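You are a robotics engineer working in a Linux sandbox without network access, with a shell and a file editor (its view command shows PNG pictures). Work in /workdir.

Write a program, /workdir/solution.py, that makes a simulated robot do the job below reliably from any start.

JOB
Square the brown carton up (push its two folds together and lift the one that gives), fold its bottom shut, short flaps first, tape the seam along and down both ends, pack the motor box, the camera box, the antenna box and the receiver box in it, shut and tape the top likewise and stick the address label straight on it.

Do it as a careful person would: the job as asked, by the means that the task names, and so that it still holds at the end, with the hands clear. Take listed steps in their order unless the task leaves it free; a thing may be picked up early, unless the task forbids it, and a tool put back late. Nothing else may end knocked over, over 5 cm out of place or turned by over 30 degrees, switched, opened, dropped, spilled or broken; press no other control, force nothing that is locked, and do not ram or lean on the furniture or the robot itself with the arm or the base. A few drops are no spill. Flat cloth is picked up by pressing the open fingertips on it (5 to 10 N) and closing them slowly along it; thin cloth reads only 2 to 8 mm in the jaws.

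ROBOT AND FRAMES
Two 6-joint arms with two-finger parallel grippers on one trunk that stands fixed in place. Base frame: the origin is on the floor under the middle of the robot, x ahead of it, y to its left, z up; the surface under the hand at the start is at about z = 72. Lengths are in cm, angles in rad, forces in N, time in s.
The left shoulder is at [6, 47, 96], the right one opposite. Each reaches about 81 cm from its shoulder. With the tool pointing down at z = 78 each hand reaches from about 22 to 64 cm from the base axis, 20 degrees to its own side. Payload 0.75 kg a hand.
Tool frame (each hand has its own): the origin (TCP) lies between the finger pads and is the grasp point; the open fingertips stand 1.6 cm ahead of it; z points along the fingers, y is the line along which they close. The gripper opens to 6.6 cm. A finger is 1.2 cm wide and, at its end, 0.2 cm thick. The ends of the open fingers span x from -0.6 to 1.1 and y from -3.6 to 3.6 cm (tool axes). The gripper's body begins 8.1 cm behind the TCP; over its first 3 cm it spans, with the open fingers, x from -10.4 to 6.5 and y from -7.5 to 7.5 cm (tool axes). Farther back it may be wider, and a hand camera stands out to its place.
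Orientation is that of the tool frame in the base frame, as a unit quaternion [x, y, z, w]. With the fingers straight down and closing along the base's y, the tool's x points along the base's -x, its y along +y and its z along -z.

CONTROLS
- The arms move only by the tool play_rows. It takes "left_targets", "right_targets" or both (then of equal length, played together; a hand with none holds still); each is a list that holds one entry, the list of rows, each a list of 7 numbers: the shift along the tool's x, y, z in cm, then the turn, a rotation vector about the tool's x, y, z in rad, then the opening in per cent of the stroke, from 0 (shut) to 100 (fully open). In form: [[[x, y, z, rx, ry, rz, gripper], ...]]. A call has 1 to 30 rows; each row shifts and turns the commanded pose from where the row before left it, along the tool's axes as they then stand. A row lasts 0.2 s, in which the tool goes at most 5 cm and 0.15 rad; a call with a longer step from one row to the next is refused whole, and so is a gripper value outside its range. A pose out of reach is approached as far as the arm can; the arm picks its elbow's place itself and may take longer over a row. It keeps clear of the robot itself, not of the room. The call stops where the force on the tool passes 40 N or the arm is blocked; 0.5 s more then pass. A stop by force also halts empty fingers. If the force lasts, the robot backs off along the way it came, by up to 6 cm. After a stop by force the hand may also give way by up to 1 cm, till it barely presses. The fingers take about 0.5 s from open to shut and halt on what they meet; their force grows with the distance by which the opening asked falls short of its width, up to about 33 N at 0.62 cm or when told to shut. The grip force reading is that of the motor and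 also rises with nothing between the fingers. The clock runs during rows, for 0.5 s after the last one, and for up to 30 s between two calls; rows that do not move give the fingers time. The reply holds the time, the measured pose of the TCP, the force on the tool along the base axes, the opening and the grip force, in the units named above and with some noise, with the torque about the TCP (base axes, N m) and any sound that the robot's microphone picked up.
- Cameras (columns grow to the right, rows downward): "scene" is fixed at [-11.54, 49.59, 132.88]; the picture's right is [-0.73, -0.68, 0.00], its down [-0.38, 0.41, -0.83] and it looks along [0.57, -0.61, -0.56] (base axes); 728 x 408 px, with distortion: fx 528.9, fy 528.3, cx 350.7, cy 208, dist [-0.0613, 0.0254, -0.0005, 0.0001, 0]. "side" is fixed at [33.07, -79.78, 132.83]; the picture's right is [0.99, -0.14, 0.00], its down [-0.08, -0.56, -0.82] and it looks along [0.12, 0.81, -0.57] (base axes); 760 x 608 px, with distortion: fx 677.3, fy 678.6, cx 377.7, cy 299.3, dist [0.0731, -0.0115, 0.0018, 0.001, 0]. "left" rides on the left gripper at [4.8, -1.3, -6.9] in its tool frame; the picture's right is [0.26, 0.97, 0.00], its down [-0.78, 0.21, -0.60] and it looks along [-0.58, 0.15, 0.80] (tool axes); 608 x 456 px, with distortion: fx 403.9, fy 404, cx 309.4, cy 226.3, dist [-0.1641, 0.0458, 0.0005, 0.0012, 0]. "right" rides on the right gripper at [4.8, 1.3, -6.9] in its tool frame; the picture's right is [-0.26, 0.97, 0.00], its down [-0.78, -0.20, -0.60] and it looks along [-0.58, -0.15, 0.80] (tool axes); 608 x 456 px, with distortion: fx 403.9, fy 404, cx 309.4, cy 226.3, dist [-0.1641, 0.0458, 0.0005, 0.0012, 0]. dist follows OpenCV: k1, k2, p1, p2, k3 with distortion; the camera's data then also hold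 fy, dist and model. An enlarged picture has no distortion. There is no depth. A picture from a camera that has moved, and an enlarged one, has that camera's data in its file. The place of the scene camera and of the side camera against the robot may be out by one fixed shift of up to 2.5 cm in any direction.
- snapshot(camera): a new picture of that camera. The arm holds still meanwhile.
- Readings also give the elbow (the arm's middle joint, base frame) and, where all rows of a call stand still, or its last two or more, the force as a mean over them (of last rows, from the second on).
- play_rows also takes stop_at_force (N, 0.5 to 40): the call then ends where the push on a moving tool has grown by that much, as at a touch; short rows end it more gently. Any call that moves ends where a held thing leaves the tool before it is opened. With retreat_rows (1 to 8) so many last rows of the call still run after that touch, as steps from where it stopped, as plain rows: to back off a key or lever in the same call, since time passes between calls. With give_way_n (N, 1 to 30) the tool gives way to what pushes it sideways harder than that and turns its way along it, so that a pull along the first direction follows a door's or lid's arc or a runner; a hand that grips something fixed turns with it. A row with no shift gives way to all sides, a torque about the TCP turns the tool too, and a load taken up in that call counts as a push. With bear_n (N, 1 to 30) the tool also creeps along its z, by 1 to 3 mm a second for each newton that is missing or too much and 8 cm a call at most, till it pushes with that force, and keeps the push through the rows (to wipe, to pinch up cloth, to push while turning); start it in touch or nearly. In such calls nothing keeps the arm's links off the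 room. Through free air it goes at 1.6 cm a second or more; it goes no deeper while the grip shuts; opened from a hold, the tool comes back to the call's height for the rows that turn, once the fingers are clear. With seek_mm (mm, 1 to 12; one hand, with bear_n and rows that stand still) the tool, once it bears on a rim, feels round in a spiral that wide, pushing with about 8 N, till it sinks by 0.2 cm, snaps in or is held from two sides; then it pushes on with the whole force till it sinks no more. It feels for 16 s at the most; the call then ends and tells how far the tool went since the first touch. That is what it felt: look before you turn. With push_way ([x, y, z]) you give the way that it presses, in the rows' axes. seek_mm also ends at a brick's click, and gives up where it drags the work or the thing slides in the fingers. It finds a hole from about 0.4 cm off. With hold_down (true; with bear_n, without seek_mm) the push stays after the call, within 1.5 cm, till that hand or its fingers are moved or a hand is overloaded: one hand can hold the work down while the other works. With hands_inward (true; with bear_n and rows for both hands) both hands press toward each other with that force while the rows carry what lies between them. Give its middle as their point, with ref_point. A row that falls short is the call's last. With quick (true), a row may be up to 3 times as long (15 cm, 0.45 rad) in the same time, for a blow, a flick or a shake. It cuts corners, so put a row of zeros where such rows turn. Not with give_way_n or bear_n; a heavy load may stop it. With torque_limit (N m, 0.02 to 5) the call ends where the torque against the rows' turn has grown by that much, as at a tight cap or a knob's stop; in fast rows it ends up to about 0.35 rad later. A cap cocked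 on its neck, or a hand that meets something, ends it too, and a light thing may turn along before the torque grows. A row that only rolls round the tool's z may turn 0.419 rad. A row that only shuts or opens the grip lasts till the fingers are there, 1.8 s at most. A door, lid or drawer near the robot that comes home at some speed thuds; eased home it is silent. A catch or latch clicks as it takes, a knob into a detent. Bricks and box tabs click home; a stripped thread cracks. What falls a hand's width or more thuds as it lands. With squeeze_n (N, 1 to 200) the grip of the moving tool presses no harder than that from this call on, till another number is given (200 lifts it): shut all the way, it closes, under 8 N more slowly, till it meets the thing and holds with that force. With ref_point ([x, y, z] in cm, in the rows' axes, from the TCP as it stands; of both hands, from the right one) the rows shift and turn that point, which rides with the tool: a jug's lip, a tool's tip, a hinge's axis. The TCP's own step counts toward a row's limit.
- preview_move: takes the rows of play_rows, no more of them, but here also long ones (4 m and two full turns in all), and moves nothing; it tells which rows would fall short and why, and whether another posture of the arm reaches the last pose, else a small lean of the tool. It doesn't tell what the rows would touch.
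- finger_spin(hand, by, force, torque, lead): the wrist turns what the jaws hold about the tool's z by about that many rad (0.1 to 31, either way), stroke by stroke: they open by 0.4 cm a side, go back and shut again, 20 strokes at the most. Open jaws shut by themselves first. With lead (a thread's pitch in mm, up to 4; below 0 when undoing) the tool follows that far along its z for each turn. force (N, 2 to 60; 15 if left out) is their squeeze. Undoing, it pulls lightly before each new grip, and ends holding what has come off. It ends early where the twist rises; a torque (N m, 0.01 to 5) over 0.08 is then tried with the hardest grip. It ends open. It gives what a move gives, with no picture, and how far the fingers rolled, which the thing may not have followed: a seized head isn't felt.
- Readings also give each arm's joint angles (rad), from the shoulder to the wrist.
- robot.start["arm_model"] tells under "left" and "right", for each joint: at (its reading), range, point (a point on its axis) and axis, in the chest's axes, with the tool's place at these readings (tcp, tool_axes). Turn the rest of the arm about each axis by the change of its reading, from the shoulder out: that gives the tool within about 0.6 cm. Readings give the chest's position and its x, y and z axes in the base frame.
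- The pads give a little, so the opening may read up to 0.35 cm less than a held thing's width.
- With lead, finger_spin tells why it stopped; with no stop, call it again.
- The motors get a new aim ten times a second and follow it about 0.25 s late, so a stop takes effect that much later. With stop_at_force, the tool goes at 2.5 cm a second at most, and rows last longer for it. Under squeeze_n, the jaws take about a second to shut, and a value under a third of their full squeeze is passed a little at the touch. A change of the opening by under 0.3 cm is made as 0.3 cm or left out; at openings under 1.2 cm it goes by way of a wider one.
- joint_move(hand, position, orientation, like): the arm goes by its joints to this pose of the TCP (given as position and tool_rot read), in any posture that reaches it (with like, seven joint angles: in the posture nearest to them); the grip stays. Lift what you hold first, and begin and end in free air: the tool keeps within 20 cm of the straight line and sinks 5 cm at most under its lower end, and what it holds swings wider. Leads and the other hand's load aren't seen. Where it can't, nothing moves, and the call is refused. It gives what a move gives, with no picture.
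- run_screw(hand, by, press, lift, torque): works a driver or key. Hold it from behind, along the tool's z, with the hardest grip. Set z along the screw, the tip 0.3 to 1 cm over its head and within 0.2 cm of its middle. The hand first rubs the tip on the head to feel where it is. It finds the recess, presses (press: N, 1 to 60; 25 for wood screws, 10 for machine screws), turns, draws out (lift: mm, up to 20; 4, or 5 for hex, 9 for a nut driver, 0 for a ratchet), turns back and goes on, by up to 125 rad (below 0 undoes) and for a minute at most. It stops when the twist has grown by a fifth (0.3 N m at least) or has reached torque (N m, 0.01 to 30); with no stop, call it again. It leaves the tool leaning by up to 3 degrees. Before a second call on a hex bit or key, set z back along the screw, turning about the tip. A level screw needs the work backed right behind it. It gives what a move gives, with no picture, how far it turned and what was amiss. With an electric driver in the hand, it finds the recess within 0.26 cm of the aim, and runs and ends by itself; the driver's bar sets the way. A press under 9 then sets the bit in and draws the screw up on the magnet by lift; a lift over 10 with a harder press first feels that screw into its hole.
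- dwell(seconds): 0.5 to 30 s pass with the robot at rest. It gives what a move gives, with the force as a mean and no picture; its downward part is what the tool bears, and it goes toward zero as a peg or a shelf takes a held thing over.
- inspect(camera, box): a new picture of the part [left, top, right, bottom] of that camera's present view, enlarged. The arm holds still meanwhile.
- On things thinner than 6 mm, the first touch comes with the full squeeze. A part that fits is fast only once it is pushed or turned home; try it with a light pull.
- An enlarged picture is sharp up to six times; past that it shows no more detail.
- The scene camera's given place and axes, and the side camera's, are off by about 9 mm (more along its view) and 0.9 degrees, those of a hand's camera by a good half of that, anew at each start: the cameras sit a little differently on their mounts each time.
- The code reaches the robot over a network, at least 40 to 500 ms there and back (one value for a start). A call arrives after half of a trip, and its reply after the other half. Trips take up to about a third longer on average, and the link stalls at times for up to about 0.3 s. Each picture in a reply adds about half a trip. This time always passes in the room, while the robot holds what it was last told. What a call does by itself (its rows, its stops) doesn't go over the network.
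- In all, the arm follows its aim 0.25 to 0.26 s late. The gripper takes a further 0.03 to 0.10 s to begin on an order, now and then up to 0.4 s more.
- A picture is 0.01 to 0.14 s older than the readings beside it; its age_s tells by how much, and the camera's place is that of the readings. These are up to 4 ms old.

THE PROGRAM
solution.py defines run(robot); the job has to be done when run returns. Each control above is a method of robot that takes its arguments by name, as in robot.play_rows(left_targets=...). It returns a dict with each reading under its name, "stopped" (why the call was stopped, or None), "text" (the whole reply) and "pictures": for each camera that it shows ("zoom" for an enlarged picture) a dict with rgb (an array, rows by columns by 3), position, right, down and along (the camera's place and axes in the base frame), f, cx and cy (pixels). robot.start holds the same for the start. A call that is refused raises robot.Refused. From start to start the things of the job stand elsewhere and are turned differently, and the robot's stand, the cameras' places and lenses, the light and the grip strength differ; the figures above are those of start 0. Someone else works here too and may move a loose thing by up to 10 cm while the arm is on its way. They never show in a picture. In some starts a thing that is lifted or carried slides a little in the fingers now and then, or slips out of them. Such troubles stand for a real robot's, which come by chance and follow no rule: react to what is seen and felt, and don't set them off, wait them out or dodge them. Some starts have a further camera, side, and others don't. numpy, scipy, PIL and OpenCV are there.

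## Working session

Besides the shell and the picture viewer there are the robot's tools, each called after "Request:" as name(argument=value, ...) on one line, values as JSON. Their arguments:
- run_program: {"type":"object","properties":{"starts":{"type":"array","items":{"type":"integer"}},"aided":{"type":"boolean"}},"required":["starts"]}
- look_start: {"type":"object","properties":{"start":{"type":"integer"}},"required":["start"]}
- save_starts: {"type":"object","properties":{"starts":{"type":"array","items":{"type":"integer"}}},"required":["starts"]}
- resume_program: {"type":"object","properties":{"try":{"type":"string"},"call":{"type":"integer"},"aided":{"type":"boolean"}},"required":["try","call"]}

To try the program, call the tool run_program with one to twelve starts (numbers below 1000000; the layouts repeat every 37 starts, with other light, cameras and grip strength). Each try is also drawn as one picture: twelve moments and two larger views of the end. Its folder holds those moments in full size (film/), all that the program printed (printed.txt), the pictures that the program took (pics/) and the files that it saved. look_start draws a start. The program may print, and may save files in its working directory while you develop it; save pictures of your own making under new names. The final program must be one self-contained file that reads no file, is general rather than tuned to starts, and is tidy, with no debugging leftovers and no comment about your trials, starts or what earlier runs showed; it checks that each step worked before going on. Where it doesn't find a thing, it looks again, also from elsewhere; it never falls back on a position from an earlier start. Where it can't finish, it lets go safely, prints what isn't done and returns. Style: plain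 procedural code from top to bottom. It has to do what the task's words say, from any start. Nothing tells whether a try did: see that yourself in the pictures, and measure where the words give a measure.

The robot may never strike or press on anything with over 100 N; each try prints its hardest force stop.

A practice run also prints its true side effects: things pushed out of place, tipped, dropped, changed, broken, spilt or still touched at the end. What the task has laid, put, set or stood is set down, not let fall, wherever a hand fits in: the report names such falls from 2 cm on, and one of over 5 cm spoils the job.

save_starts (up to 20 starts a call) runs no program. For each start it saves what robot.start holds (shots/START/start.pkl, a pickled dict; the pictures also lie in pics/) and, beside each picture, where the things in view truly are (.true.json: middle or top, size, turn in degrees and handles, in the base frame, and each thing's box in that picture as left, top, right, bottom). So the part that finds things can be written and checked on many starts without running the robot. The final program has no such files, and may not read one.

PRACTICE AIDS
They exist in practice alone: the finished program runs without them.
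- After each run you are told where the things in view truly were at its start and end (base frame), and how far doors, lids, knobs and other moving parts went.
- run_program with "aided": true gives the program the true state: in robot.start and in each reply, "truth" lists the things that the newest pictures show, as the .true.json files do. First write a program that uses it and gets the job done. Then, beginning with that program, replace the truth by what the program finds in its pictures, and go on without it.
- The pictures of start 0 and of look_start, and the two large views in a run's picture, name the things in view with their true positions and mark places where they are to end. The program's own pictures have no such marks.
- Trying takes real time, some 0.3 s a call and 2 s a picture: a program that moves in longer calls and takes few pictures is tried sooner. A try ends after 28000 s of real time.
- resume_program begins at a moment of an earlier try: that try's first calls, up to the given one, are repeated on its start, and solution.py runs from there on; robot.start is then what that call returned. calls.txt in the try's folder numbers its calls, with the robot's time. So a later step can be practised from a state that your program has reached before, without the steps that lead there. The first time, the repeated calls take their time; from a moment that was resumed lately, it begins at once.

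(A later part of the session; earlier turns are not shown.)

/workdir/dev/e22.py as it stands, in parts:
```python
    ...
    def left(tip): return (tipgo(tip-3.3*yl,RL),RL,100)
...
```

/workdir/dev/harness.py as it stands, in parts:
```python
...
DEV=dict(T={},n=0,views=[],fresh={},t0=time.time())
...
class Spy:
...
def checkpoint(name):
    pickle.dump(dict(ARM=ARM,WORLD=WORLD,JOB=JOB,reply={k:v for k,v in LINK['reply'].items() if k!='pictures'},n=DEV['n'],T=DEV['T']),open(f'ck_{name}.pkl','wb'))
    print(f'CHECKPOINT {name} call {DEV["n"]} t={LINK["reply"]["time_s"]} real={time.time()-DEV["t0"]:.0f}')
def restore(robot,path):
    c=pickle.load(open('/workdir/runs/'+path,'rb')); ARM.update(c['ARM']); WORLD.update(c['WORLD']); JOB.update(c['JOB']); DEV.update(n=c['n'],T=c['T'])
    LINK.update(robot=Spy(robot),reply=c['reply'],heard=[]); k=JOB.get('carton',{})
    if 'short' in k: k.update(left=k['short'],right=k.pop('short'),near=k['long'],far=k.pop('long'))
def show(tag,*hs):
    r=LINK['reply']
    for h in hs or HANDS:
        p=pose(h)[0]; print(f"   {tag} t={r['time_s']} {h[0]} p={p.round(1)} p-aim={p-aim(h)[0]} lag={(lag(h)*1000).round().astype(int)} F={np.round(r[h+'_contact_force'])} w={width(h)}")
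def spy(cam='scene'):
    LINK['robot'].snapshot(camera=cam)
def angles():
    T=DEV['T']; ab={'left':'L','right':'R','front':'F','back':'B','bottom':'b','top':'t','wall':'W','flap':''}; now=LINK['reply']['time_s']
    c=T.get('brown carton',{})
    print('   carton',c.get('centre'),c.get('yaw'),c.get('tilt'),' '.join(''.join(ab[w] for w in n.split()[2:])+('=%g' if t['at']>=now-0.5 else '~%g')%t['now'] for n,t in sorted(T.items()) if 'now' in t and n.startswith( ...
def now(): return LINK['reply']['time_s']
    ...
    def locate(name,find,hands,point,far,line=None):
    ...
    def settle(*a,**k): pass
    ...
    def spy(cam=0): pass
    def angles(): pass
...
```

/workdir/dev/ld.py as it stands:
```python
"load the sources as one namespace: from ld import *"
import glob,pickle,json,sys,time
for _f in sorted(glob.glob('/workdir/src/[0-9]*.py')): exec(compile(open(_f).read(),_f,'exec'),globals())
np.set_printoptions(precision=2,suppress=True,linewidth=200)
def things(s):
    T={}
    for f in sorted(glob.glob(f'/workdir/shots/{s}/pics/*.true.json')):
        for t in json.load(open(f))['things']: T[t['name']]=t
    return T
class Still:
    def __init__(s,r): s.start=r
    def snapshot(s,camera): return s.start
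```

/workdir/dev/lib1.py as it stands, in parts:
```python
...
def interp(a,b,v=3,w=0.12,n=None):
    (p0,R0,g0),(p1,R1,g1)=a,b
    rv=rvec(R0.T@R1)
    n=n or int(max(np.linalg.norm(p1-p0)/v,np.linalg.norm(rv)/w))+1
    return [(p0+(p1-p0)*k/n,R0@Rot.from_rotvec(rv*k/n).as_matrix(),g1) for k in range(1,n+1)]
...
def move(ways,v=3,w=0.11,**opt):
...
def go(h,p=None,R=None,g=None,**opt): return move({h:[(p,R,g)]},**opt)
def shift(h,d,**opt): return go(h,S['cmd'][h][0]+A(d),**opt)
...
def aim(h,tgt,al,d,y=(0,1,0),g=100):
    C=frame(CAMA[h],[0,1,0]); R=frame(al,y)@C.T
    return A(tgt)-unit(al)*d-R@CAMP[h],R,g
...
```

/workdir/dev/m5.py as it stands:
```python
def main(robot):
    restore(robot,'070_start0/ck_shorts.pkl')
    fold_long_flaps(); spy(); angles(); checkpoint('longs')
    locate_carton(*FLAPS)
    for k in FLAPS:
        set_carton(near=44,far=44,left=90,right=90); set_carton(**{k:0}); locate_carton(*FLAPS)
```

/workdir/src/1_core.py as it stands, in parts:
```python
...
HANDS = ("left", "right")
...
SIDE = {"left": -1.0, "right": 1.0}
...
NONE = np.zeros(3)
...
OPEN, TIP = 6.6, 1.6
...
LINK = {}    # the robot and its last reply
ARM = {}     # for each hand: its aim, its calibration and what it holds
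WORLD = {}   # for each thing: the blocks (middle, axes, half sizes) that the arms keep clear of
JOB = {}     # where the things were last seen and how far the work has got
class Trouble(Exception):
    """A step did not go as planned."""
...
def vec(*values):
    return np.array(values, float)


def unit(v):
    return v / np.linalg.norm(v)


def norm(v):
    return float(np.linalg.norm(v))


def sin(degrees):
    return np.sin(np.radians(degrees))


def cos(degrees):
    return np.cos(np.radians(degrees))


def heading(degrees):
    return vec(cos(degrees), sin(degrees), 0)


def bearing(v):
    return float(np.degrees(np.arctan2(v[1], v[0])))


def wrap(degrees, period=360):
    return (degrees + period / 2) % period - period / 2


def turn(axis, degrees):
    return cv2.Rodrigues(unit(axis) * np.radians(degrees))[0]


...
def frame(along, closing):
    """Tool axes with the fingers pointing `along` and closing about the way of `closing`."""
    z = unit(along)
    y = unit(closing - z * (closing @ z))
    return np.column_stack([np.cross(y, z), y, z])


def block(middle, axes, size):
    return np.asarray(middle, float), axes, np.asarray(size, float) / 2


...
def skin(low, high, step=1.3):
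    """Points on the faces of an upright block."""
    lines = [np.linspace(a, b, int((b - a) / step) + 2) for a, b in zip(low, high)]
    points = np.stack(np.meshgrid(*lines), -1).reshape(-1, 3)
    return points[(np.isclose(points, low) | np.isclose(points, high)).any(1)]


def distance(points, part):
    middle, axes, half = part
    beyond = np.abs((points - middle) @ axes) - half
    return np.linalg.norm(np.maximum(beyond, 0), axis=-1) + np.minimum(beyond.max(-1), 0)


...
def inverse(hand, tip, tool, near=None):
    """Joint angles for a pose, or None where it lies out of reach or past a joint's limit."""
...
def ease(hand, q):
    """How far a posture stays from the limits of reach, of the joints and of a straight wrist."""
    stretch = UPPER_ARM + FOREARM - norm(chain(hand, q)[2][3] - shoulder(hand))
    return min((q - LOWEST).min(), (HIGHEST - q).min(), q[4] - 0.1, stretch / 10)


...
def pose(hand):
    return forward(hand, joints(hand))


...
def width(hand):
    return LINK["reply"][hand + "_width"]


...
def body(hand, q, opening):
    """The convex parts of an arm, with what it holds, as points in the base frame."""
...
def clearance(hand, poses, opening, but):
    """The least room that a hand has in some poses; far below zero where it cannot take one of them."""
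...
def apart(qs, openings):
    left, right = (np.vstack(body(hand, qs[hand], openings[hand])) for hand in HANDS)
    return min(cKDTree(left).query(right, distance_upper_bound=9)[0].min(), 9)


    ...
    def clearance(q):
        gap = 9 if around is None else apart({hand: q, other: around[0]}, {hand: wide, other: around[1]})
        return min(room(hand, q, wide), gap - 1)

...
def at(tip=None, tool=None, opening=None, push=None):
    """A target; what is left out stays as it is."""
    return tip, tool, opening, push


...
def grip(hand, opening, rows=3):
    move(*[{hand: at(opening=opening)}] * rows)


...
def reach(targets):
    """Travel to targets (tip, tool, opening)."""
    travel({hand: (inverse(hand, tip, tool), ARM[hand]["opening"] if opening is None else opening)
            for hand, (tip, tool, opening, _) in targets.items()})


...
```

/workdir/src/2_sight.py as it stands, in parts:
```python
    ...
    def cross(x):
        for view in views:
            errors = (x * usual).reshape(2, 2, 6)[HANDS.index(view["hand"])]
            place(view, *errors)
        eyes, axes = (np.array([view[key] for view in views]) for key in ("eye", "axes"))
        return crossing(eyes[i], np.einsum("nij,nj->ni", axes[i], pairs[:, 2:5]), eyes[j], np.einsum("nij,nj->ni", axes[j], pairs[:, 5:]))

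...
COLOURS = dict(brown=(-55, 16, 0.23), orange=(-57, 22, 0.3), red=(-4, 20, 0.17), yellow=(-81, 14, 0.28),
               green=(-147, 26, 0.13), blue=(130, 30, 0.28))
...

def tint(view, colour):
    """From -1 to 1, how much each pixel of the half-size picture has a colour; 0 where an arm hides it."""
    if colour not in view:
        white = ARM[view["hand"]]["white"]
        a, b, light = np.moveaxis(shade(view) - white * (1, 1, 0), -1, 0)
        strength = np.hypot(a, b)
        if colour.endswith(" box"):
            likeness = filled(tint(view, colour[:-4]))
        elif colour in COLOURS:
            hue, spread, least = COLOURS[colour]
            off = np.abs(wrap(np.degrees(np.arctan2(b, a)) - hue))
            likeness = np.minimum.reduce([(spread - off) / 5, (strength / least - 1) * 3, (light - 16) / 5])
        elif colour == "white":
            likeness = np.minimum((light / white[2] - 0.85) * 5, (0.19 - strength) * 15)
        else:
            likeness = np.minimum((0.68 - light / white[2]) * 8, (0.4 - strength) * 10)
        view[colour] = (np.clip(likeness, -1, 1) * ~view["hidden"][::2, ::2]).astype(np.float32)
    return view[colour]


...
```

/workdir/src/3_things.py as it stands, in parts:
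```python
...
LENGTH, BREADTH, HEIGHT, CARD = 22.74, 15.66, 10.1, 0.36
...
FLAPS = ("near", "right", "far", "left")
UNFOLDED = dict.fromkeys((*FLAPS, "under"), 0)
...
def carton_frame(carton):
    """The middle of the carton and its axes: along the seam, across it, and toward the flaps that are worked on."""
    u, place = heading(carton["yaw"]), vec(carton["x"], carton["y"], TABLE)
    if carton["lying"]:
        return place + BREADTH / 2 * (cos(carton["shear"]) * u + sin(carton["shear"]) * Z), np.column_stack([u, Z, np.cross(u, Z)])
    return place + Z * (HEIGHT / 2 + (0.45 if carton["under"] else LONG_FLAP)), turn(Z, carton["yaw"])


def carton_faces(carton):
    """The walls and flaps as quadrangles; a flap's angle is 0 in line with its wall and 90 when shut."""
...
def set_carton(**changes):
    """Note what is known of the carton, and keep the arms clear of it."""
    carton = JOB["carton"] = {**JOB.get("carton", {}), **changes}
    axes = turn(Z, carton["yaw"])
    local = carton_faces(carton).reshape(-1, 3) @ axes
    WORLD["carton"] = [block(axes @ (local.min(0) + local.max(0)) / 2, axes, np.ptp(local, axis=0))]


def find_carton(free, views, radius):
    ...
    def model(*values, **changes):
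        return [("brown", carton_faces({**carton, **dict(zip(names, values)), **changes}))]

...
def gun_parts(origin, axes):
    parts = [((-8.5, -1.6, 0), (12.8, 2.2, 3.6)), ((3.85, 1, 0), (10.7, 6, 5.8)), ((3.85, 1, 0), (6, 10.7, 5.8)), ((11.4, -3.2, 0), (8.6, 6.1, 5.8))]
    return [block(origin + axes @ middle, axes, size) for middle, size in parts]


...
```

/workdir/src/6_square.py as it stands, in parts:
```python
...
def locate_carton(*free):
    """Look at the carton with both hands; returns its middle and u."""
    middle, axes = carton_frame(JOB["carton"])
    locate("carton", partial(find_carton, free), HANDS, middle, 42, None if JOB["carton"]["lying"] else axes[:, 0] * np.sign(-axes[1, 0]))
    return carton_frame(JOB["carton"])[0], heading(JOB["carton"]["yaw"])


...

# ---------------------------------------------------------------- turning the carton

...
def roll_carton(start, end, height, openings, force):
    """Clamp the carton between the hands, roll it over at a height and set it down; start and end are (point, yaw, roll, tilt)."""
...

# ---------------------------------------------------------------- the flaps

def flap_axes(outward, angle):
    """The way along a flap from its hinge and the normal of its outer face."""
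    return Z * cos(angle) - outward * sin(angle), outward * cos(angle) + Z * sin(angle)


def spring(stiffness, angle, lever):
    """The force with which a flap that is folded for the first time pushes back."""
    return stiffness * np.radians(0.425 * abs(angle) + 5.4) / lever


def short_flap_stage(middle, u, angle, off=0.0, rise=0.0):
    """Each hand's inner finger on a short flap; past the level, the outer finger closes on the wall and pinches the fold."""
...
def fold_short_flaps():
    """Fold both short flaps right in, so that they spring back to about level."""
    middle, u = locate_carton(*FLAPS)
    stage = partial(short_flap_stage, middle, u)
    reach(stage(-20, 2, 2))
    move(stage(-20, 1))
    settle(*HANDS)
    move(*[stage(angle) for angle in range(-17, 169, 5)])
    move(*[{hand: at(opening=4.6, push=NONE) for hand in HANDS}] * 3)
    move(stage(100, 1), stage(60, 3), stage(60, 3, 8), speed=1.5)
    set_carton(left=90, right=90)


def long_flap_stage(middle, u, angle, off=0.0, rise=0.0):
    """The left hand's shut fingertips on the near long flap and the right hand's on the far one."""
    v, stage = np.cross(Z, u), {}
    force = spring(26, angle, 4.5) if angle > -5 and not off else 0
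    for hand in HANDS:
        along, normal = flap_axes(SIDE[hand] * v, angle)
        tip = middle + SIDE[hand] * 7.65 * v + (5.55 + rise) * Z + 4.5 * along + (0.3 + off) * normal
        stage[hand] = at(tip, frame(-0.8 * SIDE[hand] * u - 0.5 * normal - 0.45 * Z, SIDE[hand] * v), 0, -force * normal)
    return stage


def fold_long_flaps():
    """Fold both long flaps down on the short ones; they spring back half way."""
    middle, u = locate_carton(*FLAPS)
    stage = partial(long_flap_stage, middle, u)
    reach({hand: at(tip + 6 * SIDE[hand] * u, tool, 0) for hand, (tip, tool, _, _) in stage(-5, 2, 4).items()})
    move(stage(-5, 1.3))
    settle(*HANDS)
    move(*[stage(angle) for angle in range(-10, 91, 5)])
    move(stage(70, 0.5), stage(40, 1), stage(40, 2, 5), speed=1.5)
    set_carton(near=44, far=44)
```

View /workdir/v/a.jpg

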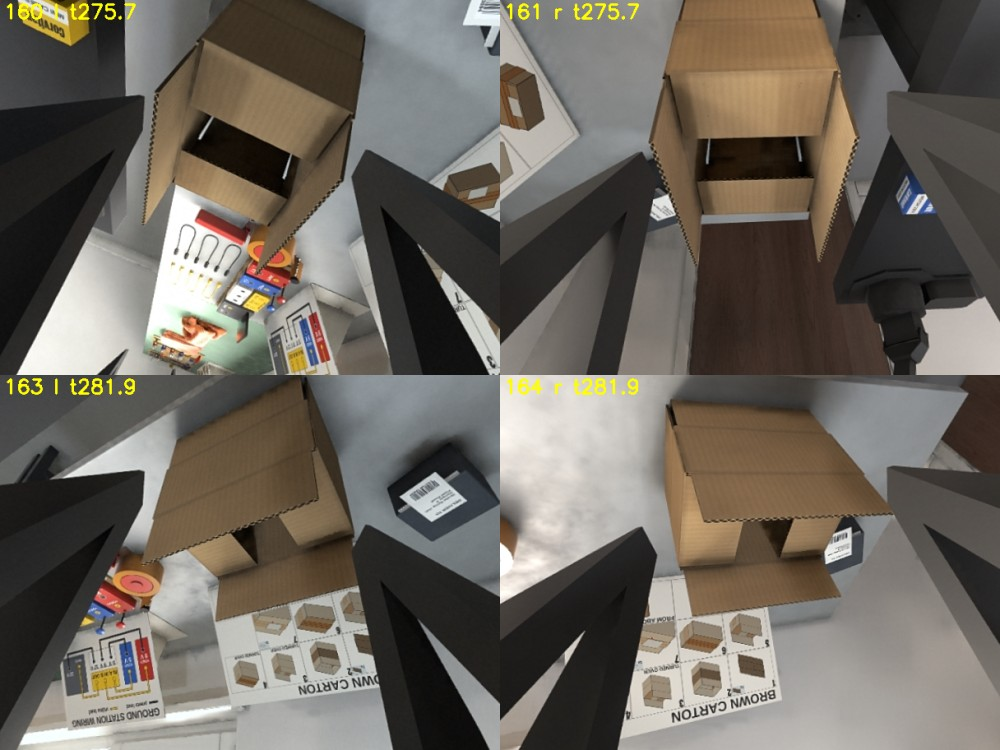

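```bash
cd /workdir && python3 - <<'E'
p='src/2_sight.py'; s=open(p).read()
s=s.replace('''def tint(view, colour):''','''def solid(likeness):
    """A colour's map with everything filled in that it encloses."""
    outlines, _ = cv2.findContours((likeness > 0).astype(np.uint8), cv2.RETR_EXTERNAL, cv2.CHAIN_APPROX_SIMPLE)
    inside = cv2.drawContours(np.zeros(likeness.shape, np.uint8), outlines, -1, 1, cv2.FILLED)
    return np.where(cv2.erode(inside, np.ones((3, 3), np.uint8)), 1, likeness)


def tint(view, colour):''')
s=s.replace('''        elif colour in COLOURS:''','''        elif colour == "carton":
            likeness = solid(tint(view, "brown"))
        elif colour in COLOURS:''')
open(p,'w').write(s)
p='src/3_things.py'; s=open(p).read()
s=s.replace('return [("brown", carton_faces(','return [("carton", carton_faces(')
open(p,'w').write(s)
p='src/6_square.py'; s=open(p).read()
a=s.index('def long_flap_stage'); b=s.index('def fold_long_flaps')
s=s[:a]+'''def long_flap_stage(middle, u, angle, off=0.0, rise=0.0):
    """The left hand's shut fingertips on the near long flap and the right hand's on the far one."""
    v, stage = np.cross(Z, u), {}
    force = spring(26, angle, 4.5) if angle > 0 and not off else 0
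    for hand, lean in zip(HANDS, (0.5 * u - 0.75 * Z, -0.8 * u - 0.45 * Z)):
        along, normal = flap_axes(SIDE[hand] * v, angle)
        tip = middle + SIDE[hand] * 7.65 * v + (5.55 + rise) * Z + np.interp(angle, (-30, 0), (5.8, 4.5)) * along + (0.3 + off) * normal
        stage[hand] = at(tip, frame(lean - 0.5 * flap_axes(SIDE[hand] * v, max(angle, 0))[1], v), 0, -force * normal)
    return stage


'''+s[b:]
open(p,'w').write(s)
E
cat >> dev/ld.py <<'E'
def plates(c):
    out=[]
    for f in carton_faces(c):
        a,b=f[1]-f[0],f[3]-f[0]; ax=np.column_stack([unit(a),unit(b),unit(np.cross(a,b))]); out.append(block(f.mean(0),ax,(norm(a),norm(b),0.36)))
    return out
PN=['Nw','Nf','Nu','Rw','Rf','Ru','Fw','Ff','Fu','Lw','Lf','Lu']; BN=['f-','f+','rail','lens','D405','wrist','arm','load']
def touch(hand,tip,tool,opening,c,skip=1.5):
    ARM.setdefault(hand,dict(load=None)); q=inverse(hand,tip,tool)
    if q is None: return 'None'
    best=[]
    for n,part in zip(BN,body(hand,q,opening)):
        if n[0]=='f': part=part[(tip-part)@tool[:,2]>skip]
        best+=[(distance(part,p).min(),n,m) for p,m in zip(plates(c),PN)]
    f=min(b for b in best if b[1][0]=='f'); r=min(b for b in best if b[1][0]!='f')
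    return 'e%.2f q6 %.1f %s/%s %.1f %s/%s %.1f'%(ease(hand,q),q[5],f[1],f[2],f[0],r[1],r[2],r[0])
def report(tag,stage,c,skip=1.5):
    qs={h:inverse(h,*stage[h][:2]) for h in stage}
    t=[touch(h,*stage[h][:2],stage[h][2] or 0,c,skip) for h in stage]
    print(tag,' | '.join(t),'| apart %.1f'%apart(qs,{h:stage[h][2] or 0 for h in HANDS}) if len(qs)==2 and all(q is not None for q in qs.values()) else '')
def CART(x=39.5,y=-10,yaw=-90,**k): return {**dict(x=x,y=y,yaw=yaw,lying=False,shear=90,**UNFOLDED),**k}
E
cd dev; cat > t11.py <<'E'
from ld import *
for under in (0,90):
  for ang in (-30,-5,20,45,70,90):
    c=CART(under=under,left=90,right=90,near=ang,far=ang); report((under,ang),long_flap_stage(carton_frame(c)[0],-Y,ang),c)
for ang in (-20,0,45,90,120,168):
    c=CART(under=90,left=ang,right=ang,near=-30,far=-30); report(('short',ang),short_flap_stage(carton_frame(c)[0],-Y,ang),c)
    c=CART(under=0,left=ang,right=ang); report(('short',ang),short_flap_stage(carton_frame(c)[0],-Y,ang),c)
E
python3 t11.py; cd ..; dev/mk dev/m5.py && dev/mock.py 0 070_start0/ck_shorts.pkl
```

```text
(0, -30) e0.49 q6 0.3 f-/Nf -0.1 lens/Nf 3.8 | e0.16 q6 1.7 f-/Ff -0.2 wrist/Ff 2.0 | apart 9.0
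(0, -5) e0.53 q6 0.2 f+/Nf -0.2 lens/Nf 4.1 | e0.35 q6 1.6 f-/Ff -0.2 rail/Ff 1.0 | apart 9.0
(0, 20) e0.60 q6 -0.1 f+/Nf 0.3 lens/Nf 5.0 | e0.49 q6 1.6 f-/Ff 0.1 rail/Ff 2.4 | apart 9.0
(0, 45) e0.46 q6 -0.3 f+/Nf 0.7 lens/Nf 5.6 | e0.64 q6 1.7 f-/Ff 0.3 D405/Ff 3.6 | apart 7.9
(0, 70) e0.24 q6 -0.5 f+/Nf 1.0 lens/Nf 5.9 | e0.76 q6 1.7 f-/Ff 0.5 D405/Ff 3.8 | apart 3.6
(0, 90) e0.11 q6 -0.6 f+/Nf 1.3 lens/Lf 6.1 | e0.74 q6 1.6 f+/Ff 0.7 D405/Rf 3.8 | apart 2.2
(90, -30) e0.43 q6 0.5 f-/Nf -0.1 lens/Nf 3.8 | e0.14 q6 1.5 f-/Ff -0.2 wrist/Ff 2.0 | apart 9.0
(90, -5) e0.41 q6 0.4 f+/Nf -0.2 lens/Nf 4.1 | e0.25 q6 1.4 f-/Ff -0.2 rail/Ff 1.0 | apart 9.0
(90, 20) e0.52 q6 0.0 f+/Nf 0.3 lens/Nf 5.0 | e0.39 q6 1.5 f-/Ff 0.1 rail/Ff 2.4 | apart 9.0
(90, 45) e0.47 q6 -0.3 f+/Nf 0.7 lens/Nf 5.6 | e0.54 q6 1.5 f-/Ff 0.3 D405/Ff 3.6 | apart 7.9
(90, 70) e0.36 q6 -0.5 f+/Nf 1.0 lens/Nf 5.9 | e0.65 q6 1.5 f-/Ff 0.5 D405/Ff 3.8 | apart 3.6
(90, 90) e0.25 q6 -0.6 f+/Nf 1.3 lens/Lf 6.1 | e0.62 q6 1.4 f+/Ff 0.7 D405/Rf 3.8 | apart 2.2
('short', -20) e0.64 q6 1.2 f-/Lf 0.1 lens/Lf 3.5 | e0.52 q6 1.0 f+/Rf 0.1 lens/Rf 3.5 | apart 9.0
('short', -20) e0.72 q6 1.1 f-/Lf 0.1 lens/Lf 3.5 | e0.74 q6 0.8 f+/Rf 0.1 lens/Rf 3.5 | apart 9.0
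('short', 0) e0.60 q6 1.2 f-/Lf -0.1 lens/Lf 3.6 | e0.55 q6 1.0 f+/Rf -0.1 lens/Rf 3.6 | apart 9.0
('short', 0) e0.67 q6 1.1 f-/Lf -0.1 lens/Nf 3.4 | e0.77 q6 0.9 f+/Rf -0.1 lens/Nf 3.4 | apart 9.0
('short', 45) e0.48 q6 1.2 f-/Lf 0.1 lens/Lf 4.4 | e0.57 q6 1.1 f+/Rf 0.1 lens/Rf 4.4 | apart 7.6
('short', 45) e0.44 q6 1.1 f-/Lf 0.1 lens/Nf 2.1 | e0.78 q6 0.9 f+/Rf 0.1 lens/Nf 2.1 | apart 7.6
('short', 90) e0.38 q6 1.2 f-/Lf 0.9 lens/Nf 4.2 | e0.52 q6 1.2 f+/Rf 0.9 lens/Nf 4.2 | apart 4.4
('short', 90) e0.40 q6 1.1 f-/Lf 0.9 lens/Nf 0.8 | e0.70 q6 1.0 f+/Rf 0.9 lens/Nf 0.8 | apart 4.4
('short', 120) e0.34 q6 1.2 f+/Lw 0.2 lens/Nf 3.0 | e0.47 q6 1.2 f-/Rw 0.2 lens/Nf 3.0 | apart 3.7
('short', 120) e0.42 q6 1.2 f+/Lw 0.2 lens/Nf 0.8 | e0.64 q6 1.1 f-/Rw 0.2 lens/Nf 0.8 | apart 3.7
('short', 168) e0.34 q6 1.3 f+/Lw -0.0 lens/Lf 1.0 | e0.38 q6 1.3 f-/Rw -0.0 lens/Rf 1.0 | apart 6.4
('short', 168) e0.45 q6 1.2 f+/Lw -0.0 lens/Nf 0.8 | e0.56 q6 1.1 f-/Rw -0.0 lens/Nf 0.8 | apart 6.4
04:17:25
CHECKPOINT longs call 163 t=290.0 real=1
END t 298.5 calls 168 real 2
MOCK OK 10 calls 298.5 s
```

```bash
cd /workdir && sed -i 's/(0.5 \* u - 0.75 \* Z, -0.8 \* u - 0.45 \* Z)/(0.62 * u - 0.68 * Z, -0.8 * u - 0.5 * Z)/; s/frame(lean - 0.5 \* flap_axes/frame(lean - 0.58 * flap_axes/' src/6_square.py; cd dev; python3 t11.py | head -12;  cd ..; dev/mk dev/m5.py && dev/mock.py 0 070_start0/ck_shorts.pkl
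```

```text
(0, -30) e0.41 q6 0.6 f+/Nf -0.1 lens/Nf 3.9 | None 
(0, -5) e0.38 q6 0.6 f+/Nf -0.1 rail/Nf 3.9 | e0.26 q6 1.6 f-/Ff -0.2 rail/Ff 1.5 | apart 9.0
(0, 20) e0.50 q6 0.1 f+/Nf 0.3 lens/Nf 4.9 | e0.45 q6 1.7 f-/Ff 0.2 rail/Ff 3.0 | apart 9.0
(0, 45) e0.60 q6 -0.3 f+/Nf 0.6 lens/Nf 5.1 | e0.61 q6 1.7 f-/Ff 0.4 D405/Ff 4.1 | apart 8.5
(0, 70) e0.41 q6 -0.5 f+/Nf 0.9 lens/Nf 5.3 | e0.75 q6 1.7 f-/Ff 0.6 D405/Ff 4.3 | apart 3.8
(0, 90) e0.26 q6 -0.6 f+/Nf 1.1 lens/Lf 5.3 | e0.76 q6 1.7 f+/Ff 0.8 D405/Rf 4.4 | apart 2.3
(90, -30) e0.32 q6 1.0 f+/Nf -0.1 lens/Nf 3.9 | e0.05 q6 1.6 f-/Ff -0.2 rail/Ff 2.5 | apart 9.0
(90, -5) e0.28 q6 0.9 f+/Nf -0.1 rail/Nf 3.9 | e0.20 q6 1.5 f-/Ff -0.2 rail/Ff 1.5 | apart 9.0
(90, 20) e0.34 q6 0.2 f+/Nf 0.3 lens/Nf 4.9 | e0.36 q6 1.5 f-/Ff 0.2 rail/Ff 3.0 | apart 9.0
(90, 45) e0.51 q6 -0.3 f+/Nf 0.6 lens/Nf 5.1 | e0.52 q6 1.6 f-/Ff 0.4 D405/Ff 4.1 | apart 8.5
(90, 70) e0.42 q6 -0.6 f+/Nf 0.9 lens/Nf 5.3 | e0.64 q6 1.6 f-/Ff 0.6 D405/Ff 4.3 | apart 3.8
(90, 90) e0.32 q6 -0.7 f+/Nf 1.1 lens/Lf 5.3 | e0.62 q6 1.6 f+/Ff 0.8 D405/Rf 4.4 | apart 2.3
04:17:40
CHECKPOINT longs call 163 t=290.2 real=1
END t 298.7 calls 168 real 2
MOCK OK 10 calls 298.7 s
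```

```bash
cd /workdir && python3 - <<'E'
p='src/6_square.py'; s=open(p).read()
a=s.index('# ---------------------------------------------------------------- turning the carton'); b=s.index('# ---------------------------------------------------------------- the flaps')
open(p,'w').write(s[:a]); turn=s[a:b]; flaps=s[b:]
turn+='''def pinch_walls(point, azimuth, half, tilt, force=0.0):
    """Both hands' shut fingertips on opposite walls; the azimuth leads from the right hand to the left."""
    stage = {}
    for hand, share in zip(HANDS, (0.2, 0.5)):
        s, inward = SIDE[hand], SIDE[hand] * heading(90 + share * (azimuth - 90))
        tool = frame(inward * cos(tilt) - Z * sin(tilt), np.cross(Z, inward))
        stage[hand] = at(point - s * half * heading(azimuth), tool, 0, s * force * heading(azimuth))
    return stage


def twist_carton(by):
    """Slide the standing carton to the bench while turning it by as much of an angle as one hold allows."""
    middle, yaw, bench = carton_frame(JOB["carton"])[0], JOB["carton"]["yaw"], JOB["bench"]
    start = 90 + wrap(yaw + np.clip(by, -15, 15), 90) - np.clip(by, -15, 15)
    half = (LENGTH if abs(wrap(start - yaw, 180)) < 45 else BREADTH) / 2 + 0.3
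    end = np.clip(start + by, 45, 135)
    way = [(middle + 3 * Z + k * (bench - middle) * (1, 1, 0), start + k * (end - start)) for k in np.linspace(0, 1, 12)]
    tilt = max((40, 50, 58), key=lambda tilt: min(2 - 0.01 * tilt, *[
        clearance(hand, [pinch_walls(*place, half + 2, tilt)[hand][:2] for place in way], 0, ("carton",)) for hand in HANDS]))
    reach(pinch_walls(way[0][0] + 5 * Z, start, half + 3.5, tilt))
    move(pinch_walls(*way[0], half + 2, tilt))
    settle(*HANDS, within=0.3)
    move(pinch_walls(*way[0], half, tilt), *[pinch_walls(*way[0], half, tilt, 4)] * 2, speed=0.7)
    move(*[pinch_walls(*place, half, tilt, 4) for place in way + way[-1:]], pinch_walls(*way[-1], half + 2.5, tilt), speed=1.2)
    move(pinch_walls(way[-1][0] + 5 * Z, end, half + 3.5, tilt))
    set_carton(x=bench[0], y=bench[1], yaw=yaw + end - start)


def centre_carton(*free):
    """Look at the standing carton, and bring it to the bench with u to the right if it is not there; returns its middle and u."""
    for _ in range(7):
        middle, u = locate_carton(*free)
        off = wrap(-90 - JOB["carton"]["yaw"] - 30) + 30
        if abs(off) < 6 and norm((middle - JOB["bench"])[:2]) < 1.6:
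            return middle, u
        twist_carton(off)
    raise Trouble("the carton does not turn into place")


def swap_ends():
    """Name the carton's ends the other way round, so that centring it turns it half round."""
    carton = JOB["carton"]
    set_carton(yaw=carton["yaw"] - 180, **{flap: carton[other] for flap, other in zip(FLAPS, FLAPS[2:] + FLAPS[:2])})


def turn_over():
    """Turn the carton from its taped bottom up to its open top up."""
    middle, _ = centre_carton()
    bench = JOB["bench"]
    roll_carton((middle - 3.5 * Z, JOB["carton"]["yaw"], 75, 0), (bench + 9 * Z, -90, 255, 0), 92, dict(left=OPEN, right=OPEN), 7)
    set_carton(x=bench[0], y=bench[1], yaw=-90, **{**UNFOLDED, "under": 90})


'''
flaps=flaps.replace("locate_carton(*FLAPS)","centre_carton(*FLAPS)").replace("range(-10, 91, 5)])","range(-10, 101, 5)])")
open('src/7_turn.py','w').write(turn); open('src/8_flaps.py','w').write(flaps+'\n\n')
open('src/9_tape.py','w').write('''# ---------------------------------------------------------------- taping

GRASP, NOSE, ROLLER = vec(-6.8, -1.6, -0.5), vec(15.4, -1.6, -2.4), vec(14.4, -5.05, 0)


def locate_gun():
    middle = JOB["gun"][0]
    return locate("tape gun", lambda views, radius: find_gun(views, middle, radius), ["right"], middle, 36)


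def gun_arc(place, angle, share=1.0):
    """The hand on the handle while the gun stands on its nose at an angle; the gun swivels between the pads."""
    origin, axes = place[0], turn(Z, place[1])
    tool = axes @ turn(Y, -np.interp(angle, (0, 80), (0, 35))) @ frame(-Z, Y)
    return origin + axes @ (NOSE + share * turn(Y, angle) @ (GRASP - NOSE)), tool


def hung_gun(swivel, slide):
    """The gun's origin and axes in the tool's axes; at a swivel of 0 it is in line with the fingers."""
    axes = turn(Y, swivel) @ np.column_stack([Z, Y, -X])
    return -axes @ (GRASP + slide * X), axes


def note_gun(swivel, slide):
    origin, axes = hung_gun(swivel, slide)
    load = np.vstack([middle + skin(-half, half, 2) @ axes.T for middle, _, half in gun_parts(origin, axes)])
    ARM["right"].update(load=load, point=origin + axes @ ROLLER)
    JOB["hung"] = swivel, slide


def take_gun():
    """Take the gun by its handle and lift it till it hangs from the fingers."""
    views = locate_gun()
    tip, tool = gun_arc(JOB["gun"], 0)
    reach({"right": at(tip + 7 * Z, tool, 4.5)})
    seen = JOB["gun"][0]
    if not find_gun(views + [picture("right")], seen, 3) or norm(JOB["gun"][0] - seen) > 1.2:
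        raise Trouble("the tape gun is no longer where it was")
    tip, tool = gun_arc(JOB["gun"], 0)
    go("right", tip + 3.5 * Z, tool)
    settle("right")
    go("right", tip, speed=1.2)
    grip("right", 0, 4)
    check_gun()
    note_gun(0, 0)
    del WORLD["gun"]
    move(*[{"right": at(*gun_arc(JOB["gun"], angle))} for angle in range(10, 81, 10)], speed=1.5)
    tip, tool = aim("right")
    go("right", tip + 6 * Z - 8 * heading(JOB["gun"][1]), speed=1.5)
    go("right", tool=frame(-Z, tool[:, 1]))
    check_gun()


def check_gun():
    if not 1.5 < width("right") < 3:
        raise Trouble("the right hand does not hold the tape gun")


def lay_gun_down():
    """Stand the gun on its nose where it came from and lower its handle."""
    home = JOB["gun home"]
    tip, tool = gun_arc(home, 85)
    back = -heading(home[1])
    reach({"right": at(tip + 6 * Z + 8 * back, frame(-Z, tool[:, 1]))})
    move({"right": at(tip + 3 * Z, tool)}, speed=1.5)
    move(*[{"right": at(*gun_arc(home, angle, 0.985))} for angle in (85, 75, 60, 45, 30, 15, 0)], speed=1.3)
    ARM["right"].update(load=None, point=NONE)
    grip("right", 4.5)
    shift("right", 8 * Z)
    JOB["gun"], WORLD["gun"] = home, gun_parts(home[0], turn(Z, home[1]))


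def roller_pose(point, u, lean):
    """The right hand's pose that puts the middle of the roller at a point, with the gun leaning along u."""
    axes = turn(np.cross(Z, u), lean) @ np.column_stack([-Z, -u, np.cross(Z, u)])
    tool = axes @ hung_gun(*JOB["hung"])[1].T
    return point - tool @ ARM["right"]["point"], tool


def hold_flaps(top, u):
    """Press both long flaps down at their left end with the left hand's open fingers."""
    tool = frame(u - Z, -np.cross(Z, u))
    place = top - 8.5 * u
    reach({"left": at(place + 11 * Z - 3 * u, tool, OPEN)})
    go("left", place + 6.5 * Z)
    settle("left")
    move({"left": at(place + 4 * Z, push=-3 * Z)}, {"left": at(place, push=-10 * Z)}, {"left": at(push=-16 * Z)}, speed=0.8)


def run_tape(top, u):
    """Roll tape from the middle of the seam over the right end and down it, and cut it off."""
    def roller(along, rise, lean, push=NONE):
        return {"right": at(*roller_pose(top + along * u + rise * Z, u, lean), push=push)}

    reach(roller(6, 7, 25))
    move(roller(-2, 3, 25))
    settle("right"); see('above')
    move(roller(-2, 1.2, 25, -7 * Z), roller(-2, 1.2, 25, -7 * Z), speed=0.5); see('down')
    move(roller(11.3, 1.2, 33, -7 * Z), speed=0.8); see('edge')
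    normals = [(angle, u * sin(angle) + Z * cos(angle)) for angle in range(15, 91, 15)]
    move(*[roller(11.3 + 1.2 * sin(angle), 1.2 * cos(angle), 33 + 0.37 * angle, -6 * normal) for angle, normal in normals], speed=1.2, swing=0.06); see('corner')
    move(roller(12.5, -6, 66, -6 * u), speed=0.6); see('tab')
    move(*[roller(12.5 + out, -6, lean, -3 * u) for out, lean in ((0, 50), (0.05, 40), (0.5, 30))], speed=1.2, swing=0.06); see('lean')
    move(roller(22, -6, 30), speed=0.8); see('off')
    move(roller(22, 3, 20))
''')
E
cat >> dev/harness.py <<'E'
def roller_truth():
    t=DEV['T']['red tape gun']; return t
def see(tag):
    spy(); print(tag,{k:v for k,v in DEV['T'].get('red tape gun',{}).items() if k not in('name','box','size')}); show(tag)
E
grep -n "def roller_truth" -A12 dev/lib1.py; grep -n "def gun()" -A6 dev/lib1.py
cat > dev/m5.py <<'E'
def main(robot):
    restore(robot,'070_start0/ck_shorts.pkl'); JOB['gun home']=JOB['gun']
    fold_long_flaps(); spy(); angles(); checkpoint('longs')
    middle,u=centre_carton(*FLAPS); top=middle+5.5*Z
    take_gun(); picture('right'); see('hung'); checkpoint('gun')
    hold_flaps(top,u); spy(); angles(); show('held'); checkpoint('held')
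    run_tape(top,u); checkpoint('cut')
    move({'left':at(aim('left')[0]+5*Z,push=NONE)}); spy(); angles()
    lay_gun_down(); see('laid'); checkpoint('laid')
    set_carton(near=90,far=90); swap_ends(); centre_carton(); checkpoint('turned')
    turn_over()
E
cat >> dev/harness.py <<'E'
if __import__('os').getcwd()=='/tmp/mock':
    def find_gun(*a): return True
    def find_box(*a): return True
    def find_label(*a): return True
    def picture(h): return None
    def check_gun(): pass
    def see(t): pass
E
dev/mk dev/m5.py && dev/mock.py 0 070_start0/ck_shorts.pkl
```

```text
256:def roller_truth(u):
257-    t=S['T']['red tape gun']; c=A(t['centre']); d=c-A(t['handles'][0]); v=np.cross(Z,u)
258-    lean=np.degrees(np.arctan2(-d@u,-d[2]))-10.6; R=rot(v,lean)
259-    return c+R@(-14.4*Z+5.05*u)+v*(d@v)*14.4/8.55,lean
260-def hear():
261-    rb=S['robot']
262-    if getattr(rb,'_wrapped',0): return
263-    class W:
264-        _wrapped=1
265-        def __getattr__(s,n):
266-            f=getattr(rb,n)
267-            if not callable(f): return f
268-            def g(**k):
04:20:08
CHECKPOINT longs call 163 t=290.8 real=0
CHECKPOINT gun call 172 t=314.3 real=1
   held t=322.8 l p=[38.2  0.8 86.4] p-aim=[-0.55  1.38 -3.73] lag=[  0 -40 -25  62   4  -2] F=[-10.  17.  -8.] w=6.6000000000000005
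   held t=322.8 r p=[ 55.5 -51.8  99.9] p-aim=[ 0.13 -0.07 -0.79] lag=[-10 -17   1  27   2 -13] F=[ 0.  2. -7.] w=0.0
CHECKPOINT held call 175 t=322.8 real=1
CHECKPOINT cut call 184 t=347.9 real=1
CHECKPOINT laid call 191 t=364.2 real=1
CHECKPOINT turned call 210 t=415.3 real=3
END t 445.4 calls 219 real 4
MOCK OK 61 calls 445.4 s
```

```bash
cd /workdir && python3 - <<'E'
p='dev/harness.py'; s=open(p).read()
a=s.index('def roller_truth'); b=s.index("if __import__('os').getcwd()=='/tmp/mock':\n    def find_gun")
s=s[:a]+'''def true_carton():
    t=DEV['T']['brown carton']; c=JOB['carton']; m,ax=carton_frame(c); yaw=c['yaw']+wrap(t['yaw']-c['yaw'],180); u=heading(yaw); v=np.cross(Z,u)
    return min((np.array(t['centre'])+sg*7.65*v for sg in(1,-1)),key=lambda p:norm(p-m)),u,v
def see(tag):
    spy(); t=DEV['T']['red tape gun']; c=np.array(t['centre']); d=c-t['handles'][0]; M,u,v=true_carton(); tip,tool=pose('right')
    if 'hung' in JOB and ARM['right']['load'] is not None:
        w=-tool[:,0]; w=unit(w*(1,1,0)); e=np.cross(w,Z); lean=np.degrees(np.arctan2(-d@e,-d[2]))-10.6; P=c+turn(w,lean)@(-14.4*Z+5.05*e)+w*(d@w)*14.4/8.55
        r=P-M-5.5*Z; print('  %s t=%s roller uvz'%(tag,now()),vec(r@u,r@v,r[2]).round(1),'lean %.0f'%lean,'in tool',((P-tip)@tool).round(1),'model',ARM['right']['point'].round(1),'swivel %.1f'%np.degrees(np.arcsin(d@w/8.55)),'F',np.round(LINK['reply']['right_contact_force']),'w',width('right'),'M',M.round(1),'%.0f'%bearing(u),'' if 'red tape gun' in DEV['fresh'] else 'OLD')
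    else: print('  ',tag,'gun',t['centre'],t['yaw'],t.get('tilt'))
def tapes():
    for n,t in DEV['T'].items():
        if 'tape' in n and n!='red tape gun': print('   TAPE',{k:x for k,x in t.items() if k!='box'})
'''+s[b:]
open(p,'w').write(s)
E
sed -i "s/    set_carton(near=90,far=90); swap_ends(); centre_carton(); checkpoint('turned')/    tapes(); set_carton(near=90,far=90); swap_ends(); centre_carton(); checkpoint('turned')/; /^    turn_over()/d" dev/m5.py; dev/mk dev/m5.py
```

```text
04:20:31
```

Request:
resume_program(try="070_start0", call=158, aided=true)

```text
start 0: the program ran to its end; ended at 415 s after 74 calls; force stops 0; side effects: ct motor is still touched; ct camera is still touched; ct antenna is still touched; ct receiver is still touched; picture: runs/072_start0/film.png
truly, at the start (base frame, cm): brown carton middle [44.3, -10.8, 72.2], turned -108.0 degrees; motor box middle [37.4, 23.9, 74.0], turned 157.0 degrees; brown carton inside top [40.1, -9.4, 79.8], turned -108.0 degrees; camera box middle [31.3, 6.9, 73.8], turned 117.0 degrees; antenna box middle [46.6, 22.0, 73.4], turned -79.0 degrees; receiver box middle [41.0, 9.2, 73.2], turned 88.0 degrees; address label middle [56.1, 13.2, 79.5], turned -66.0 degrees; label feeder middle [59.6, 14.8, 75.7], turned -66.0 degrees; brown carton left bottom flap middle [37.3, -4.9, 72.8], turned to 0.0 degrees (shut 90.0, open 0.0); brown carton back bottom flap middle [31.3, -22.4, 73.1], turned to 0.0 degrees (shut 90.0, open 0.0); brown carton front bottom flap middle [35.9, -8.1, 72.2], turned to 0.0 degrees (shut 90.0, open 0.0); brown carton back wall middle [39.8, -25.1, 73.1], turned to 178.0 degrees (shut 90.0, open 0.0); brown carton right bottom flap middle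 [30.6, -25.8, 72.4], turned to -0.0 degrees (shut 90.0, open 0.0); brown carton left wall middle [45.4, -7.5, 72.8], turned to 2.0 degrees (shut 90.0, open 0.0); brown carton right wall middle [38.7, -28.4, 72.4], turned to 2.0 degrees (shut 90.0, open 0.0); brown carton back top flap middle [48.2, -27.8, 73.1], turned to 0.0 degrees (shut 90.0, open 0.0)
truly, at the end (base frame, cm): brown carton middle [34.7, -9.6, 84.6], turned -86.0 degrees; motor box middle [13.9, 4.6, 85.3], turned 89.0 degrees; brown carton inside top [42.4, -9.0, 89.1], turned -86.0 degrees; camera box middle [14.1, -5.1, 85.1], turned 178.0 degrees; antenna box middle [4.0, 4.7, 84.7], turned 179.0 degrees; receiver box middle [3.9, -4.9, 84.5], turned -1.0 degrees; address label middle [56.1, 13.2, 79.5], turned -66.0 degrees; brown carton left bottom flap middle [41.7, -2.0, 89.4], turned to 89.4 degrees (shut 90.0, open 0.0); brown carton left wall middle [41.6, 1.8, 84.6], turned to 87.4 degrees (shut 90.0, open 0.0); brown carton right bottom flap middle [43.1, -16.7, 89.4], turned to 89.0 degrees (shut 90.0, open 0.0); brown carton right wall middle [43.3, -20.5, 84.6], turned to 87.4 degrees (shut 90.0, open 0.0); brown carton front bottom flap middle [35.7, -9.5, 93.4], turned to 13.7 degrees (shut 90.0, open 0.0); brown carton back bottom flap middle [47.5, -9.3, 92.5], turned to 42.8 degrees (shut 90.0, open 0.0); brown carton left top flap middle [41.6, 1.8, 76.2], turned to -0.0 degrees (shut 90.0, open 0.0); brown carton right top flap middle [43.2, -20.5, 76.2], turned to -0.0 degrees (shut 90.0, open 0.0); brown carton back wall middle [50.1, -9.1, 84.6], turned to 92.6 degrees (shut 90.0, open 0.0)
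truly, parts that move: brown carton left bottom flap turns from 90 (shut) to 0 (open) degrees: 0 at the start, 0 to 89.6 on the way, 89.4 at the end; brown carton back bottom flap turns from 90 (shut) to 0 (open) degrees: 0 at the start, 0 to 85.3 on the way, 42.8 at the end; brown carton front bottom flap turns from 90 (shut) to 0 (open) degrees: 0 at the start, 0 to 33.8 on the way, 13.7 at the end; brown carton back wall turns from 90 (shut) to 0 (open) degrees: 178 at the start, 90.7 to 178 on the way, 92.6 at the end; brown carton right bottom flap turns from 90 (shut) to 0 (open) degrees: -0 at the start, -0 to 89.6 on the way, 89 at the end; brown carton left wall turns from 90 (shut) to 0 (open) degrees: 2 at the start, 2 to 89.3 on the way, 87.4 at the end; brown carton right wall turns from 90 (shut) to 0 (open) degrees: 2 at the start, 2 to 89.3 on the way, 87.4 at the end; brown carton back top flap turns from 90 (shut) to 0 (open) degrees: 0 at the start, 0 to 8.8 on the way, 1.2 at the end
     275.8 carton  x 39.1 y -8.9 yaw -90.1 N0 R57 F0 L57 err [-0.2  0.3  0.1] yaw 0.9 q=0.92 cpu 1.2
   carton [34.5, -7.8, 84.6] -100.0 90 Bb=43 Bt=1.2 BW=92.3 Fb=13.8 Ft=-0.7 Lb=89.4 Lt~-0 LW=87.7 Rb=89.1 Rt~-0 RW=87.7
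CHECKPOINT longs call 169 t=295.3 real=27
     299.7 carton  x 41.7 y -8.6 yaw -98.9 N20 R57 F44 L81 err [-0.3  0.4  0.1] yaw 1.1 q=0.90 cpu 1.5
     316.2 carton  x 42.1 y -8.8 yaw -90.7 N20 R75 F44 L81 err [-0.2  0.1  0.1] yaw 1.3 q=0.91 cpu 0.8
     332.7 carton  x 42.2 y -8.9 yaw -89.1 N14 R81 F44 L81 err [-0.   0.2  0.1] yaw 0.9 q=0.92 cpu 1.1
     349.6 carton  x 42.2 y -8.8 yaw -87.5 N14 R81 F44 L81 err [-0.   0.2  0.1] yaw 0.5 q=0.92 cpu 1.2
     367.5 carton  x 42.2 y -8.7 yaw -86.7 N14 R81 F44 L81 err [-0.   0.2  0.1] yaw 1.3 q=0.92 cpu 0.9
     384.2 carton  x 42.3 y -8.8 yaw -86.1 N14 R81 F44 L81 err [0.  0.2 0.1] yaw 0.9 q=0.92 cpu 1.3
     401.6 carton  x 42.3 y -8.7 yaw -85.3 N14 R81 F44 L81 err [-0.   0.2  0.1] yaw 0.7 q=0.92 cpu 1.3
Traceback (most recent call last):
  File "solution.py", line 1649, in run
    try: main(robot)
         ~~~~^^^^^^^
  File "solution.py", line 1689, in main
    middle,u=centre_carton(*FLAPS); top=middle+5.5*Z
             ~~~~~~~~~~~~~^^^^^^^^
  File "solution.py", line 1401, in centre_carton
    raise Trouble("the carton does not turn into place")
<run_path>.Trouble: the carton does not turn into place
END t 415.4 calls 232 real 149
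```

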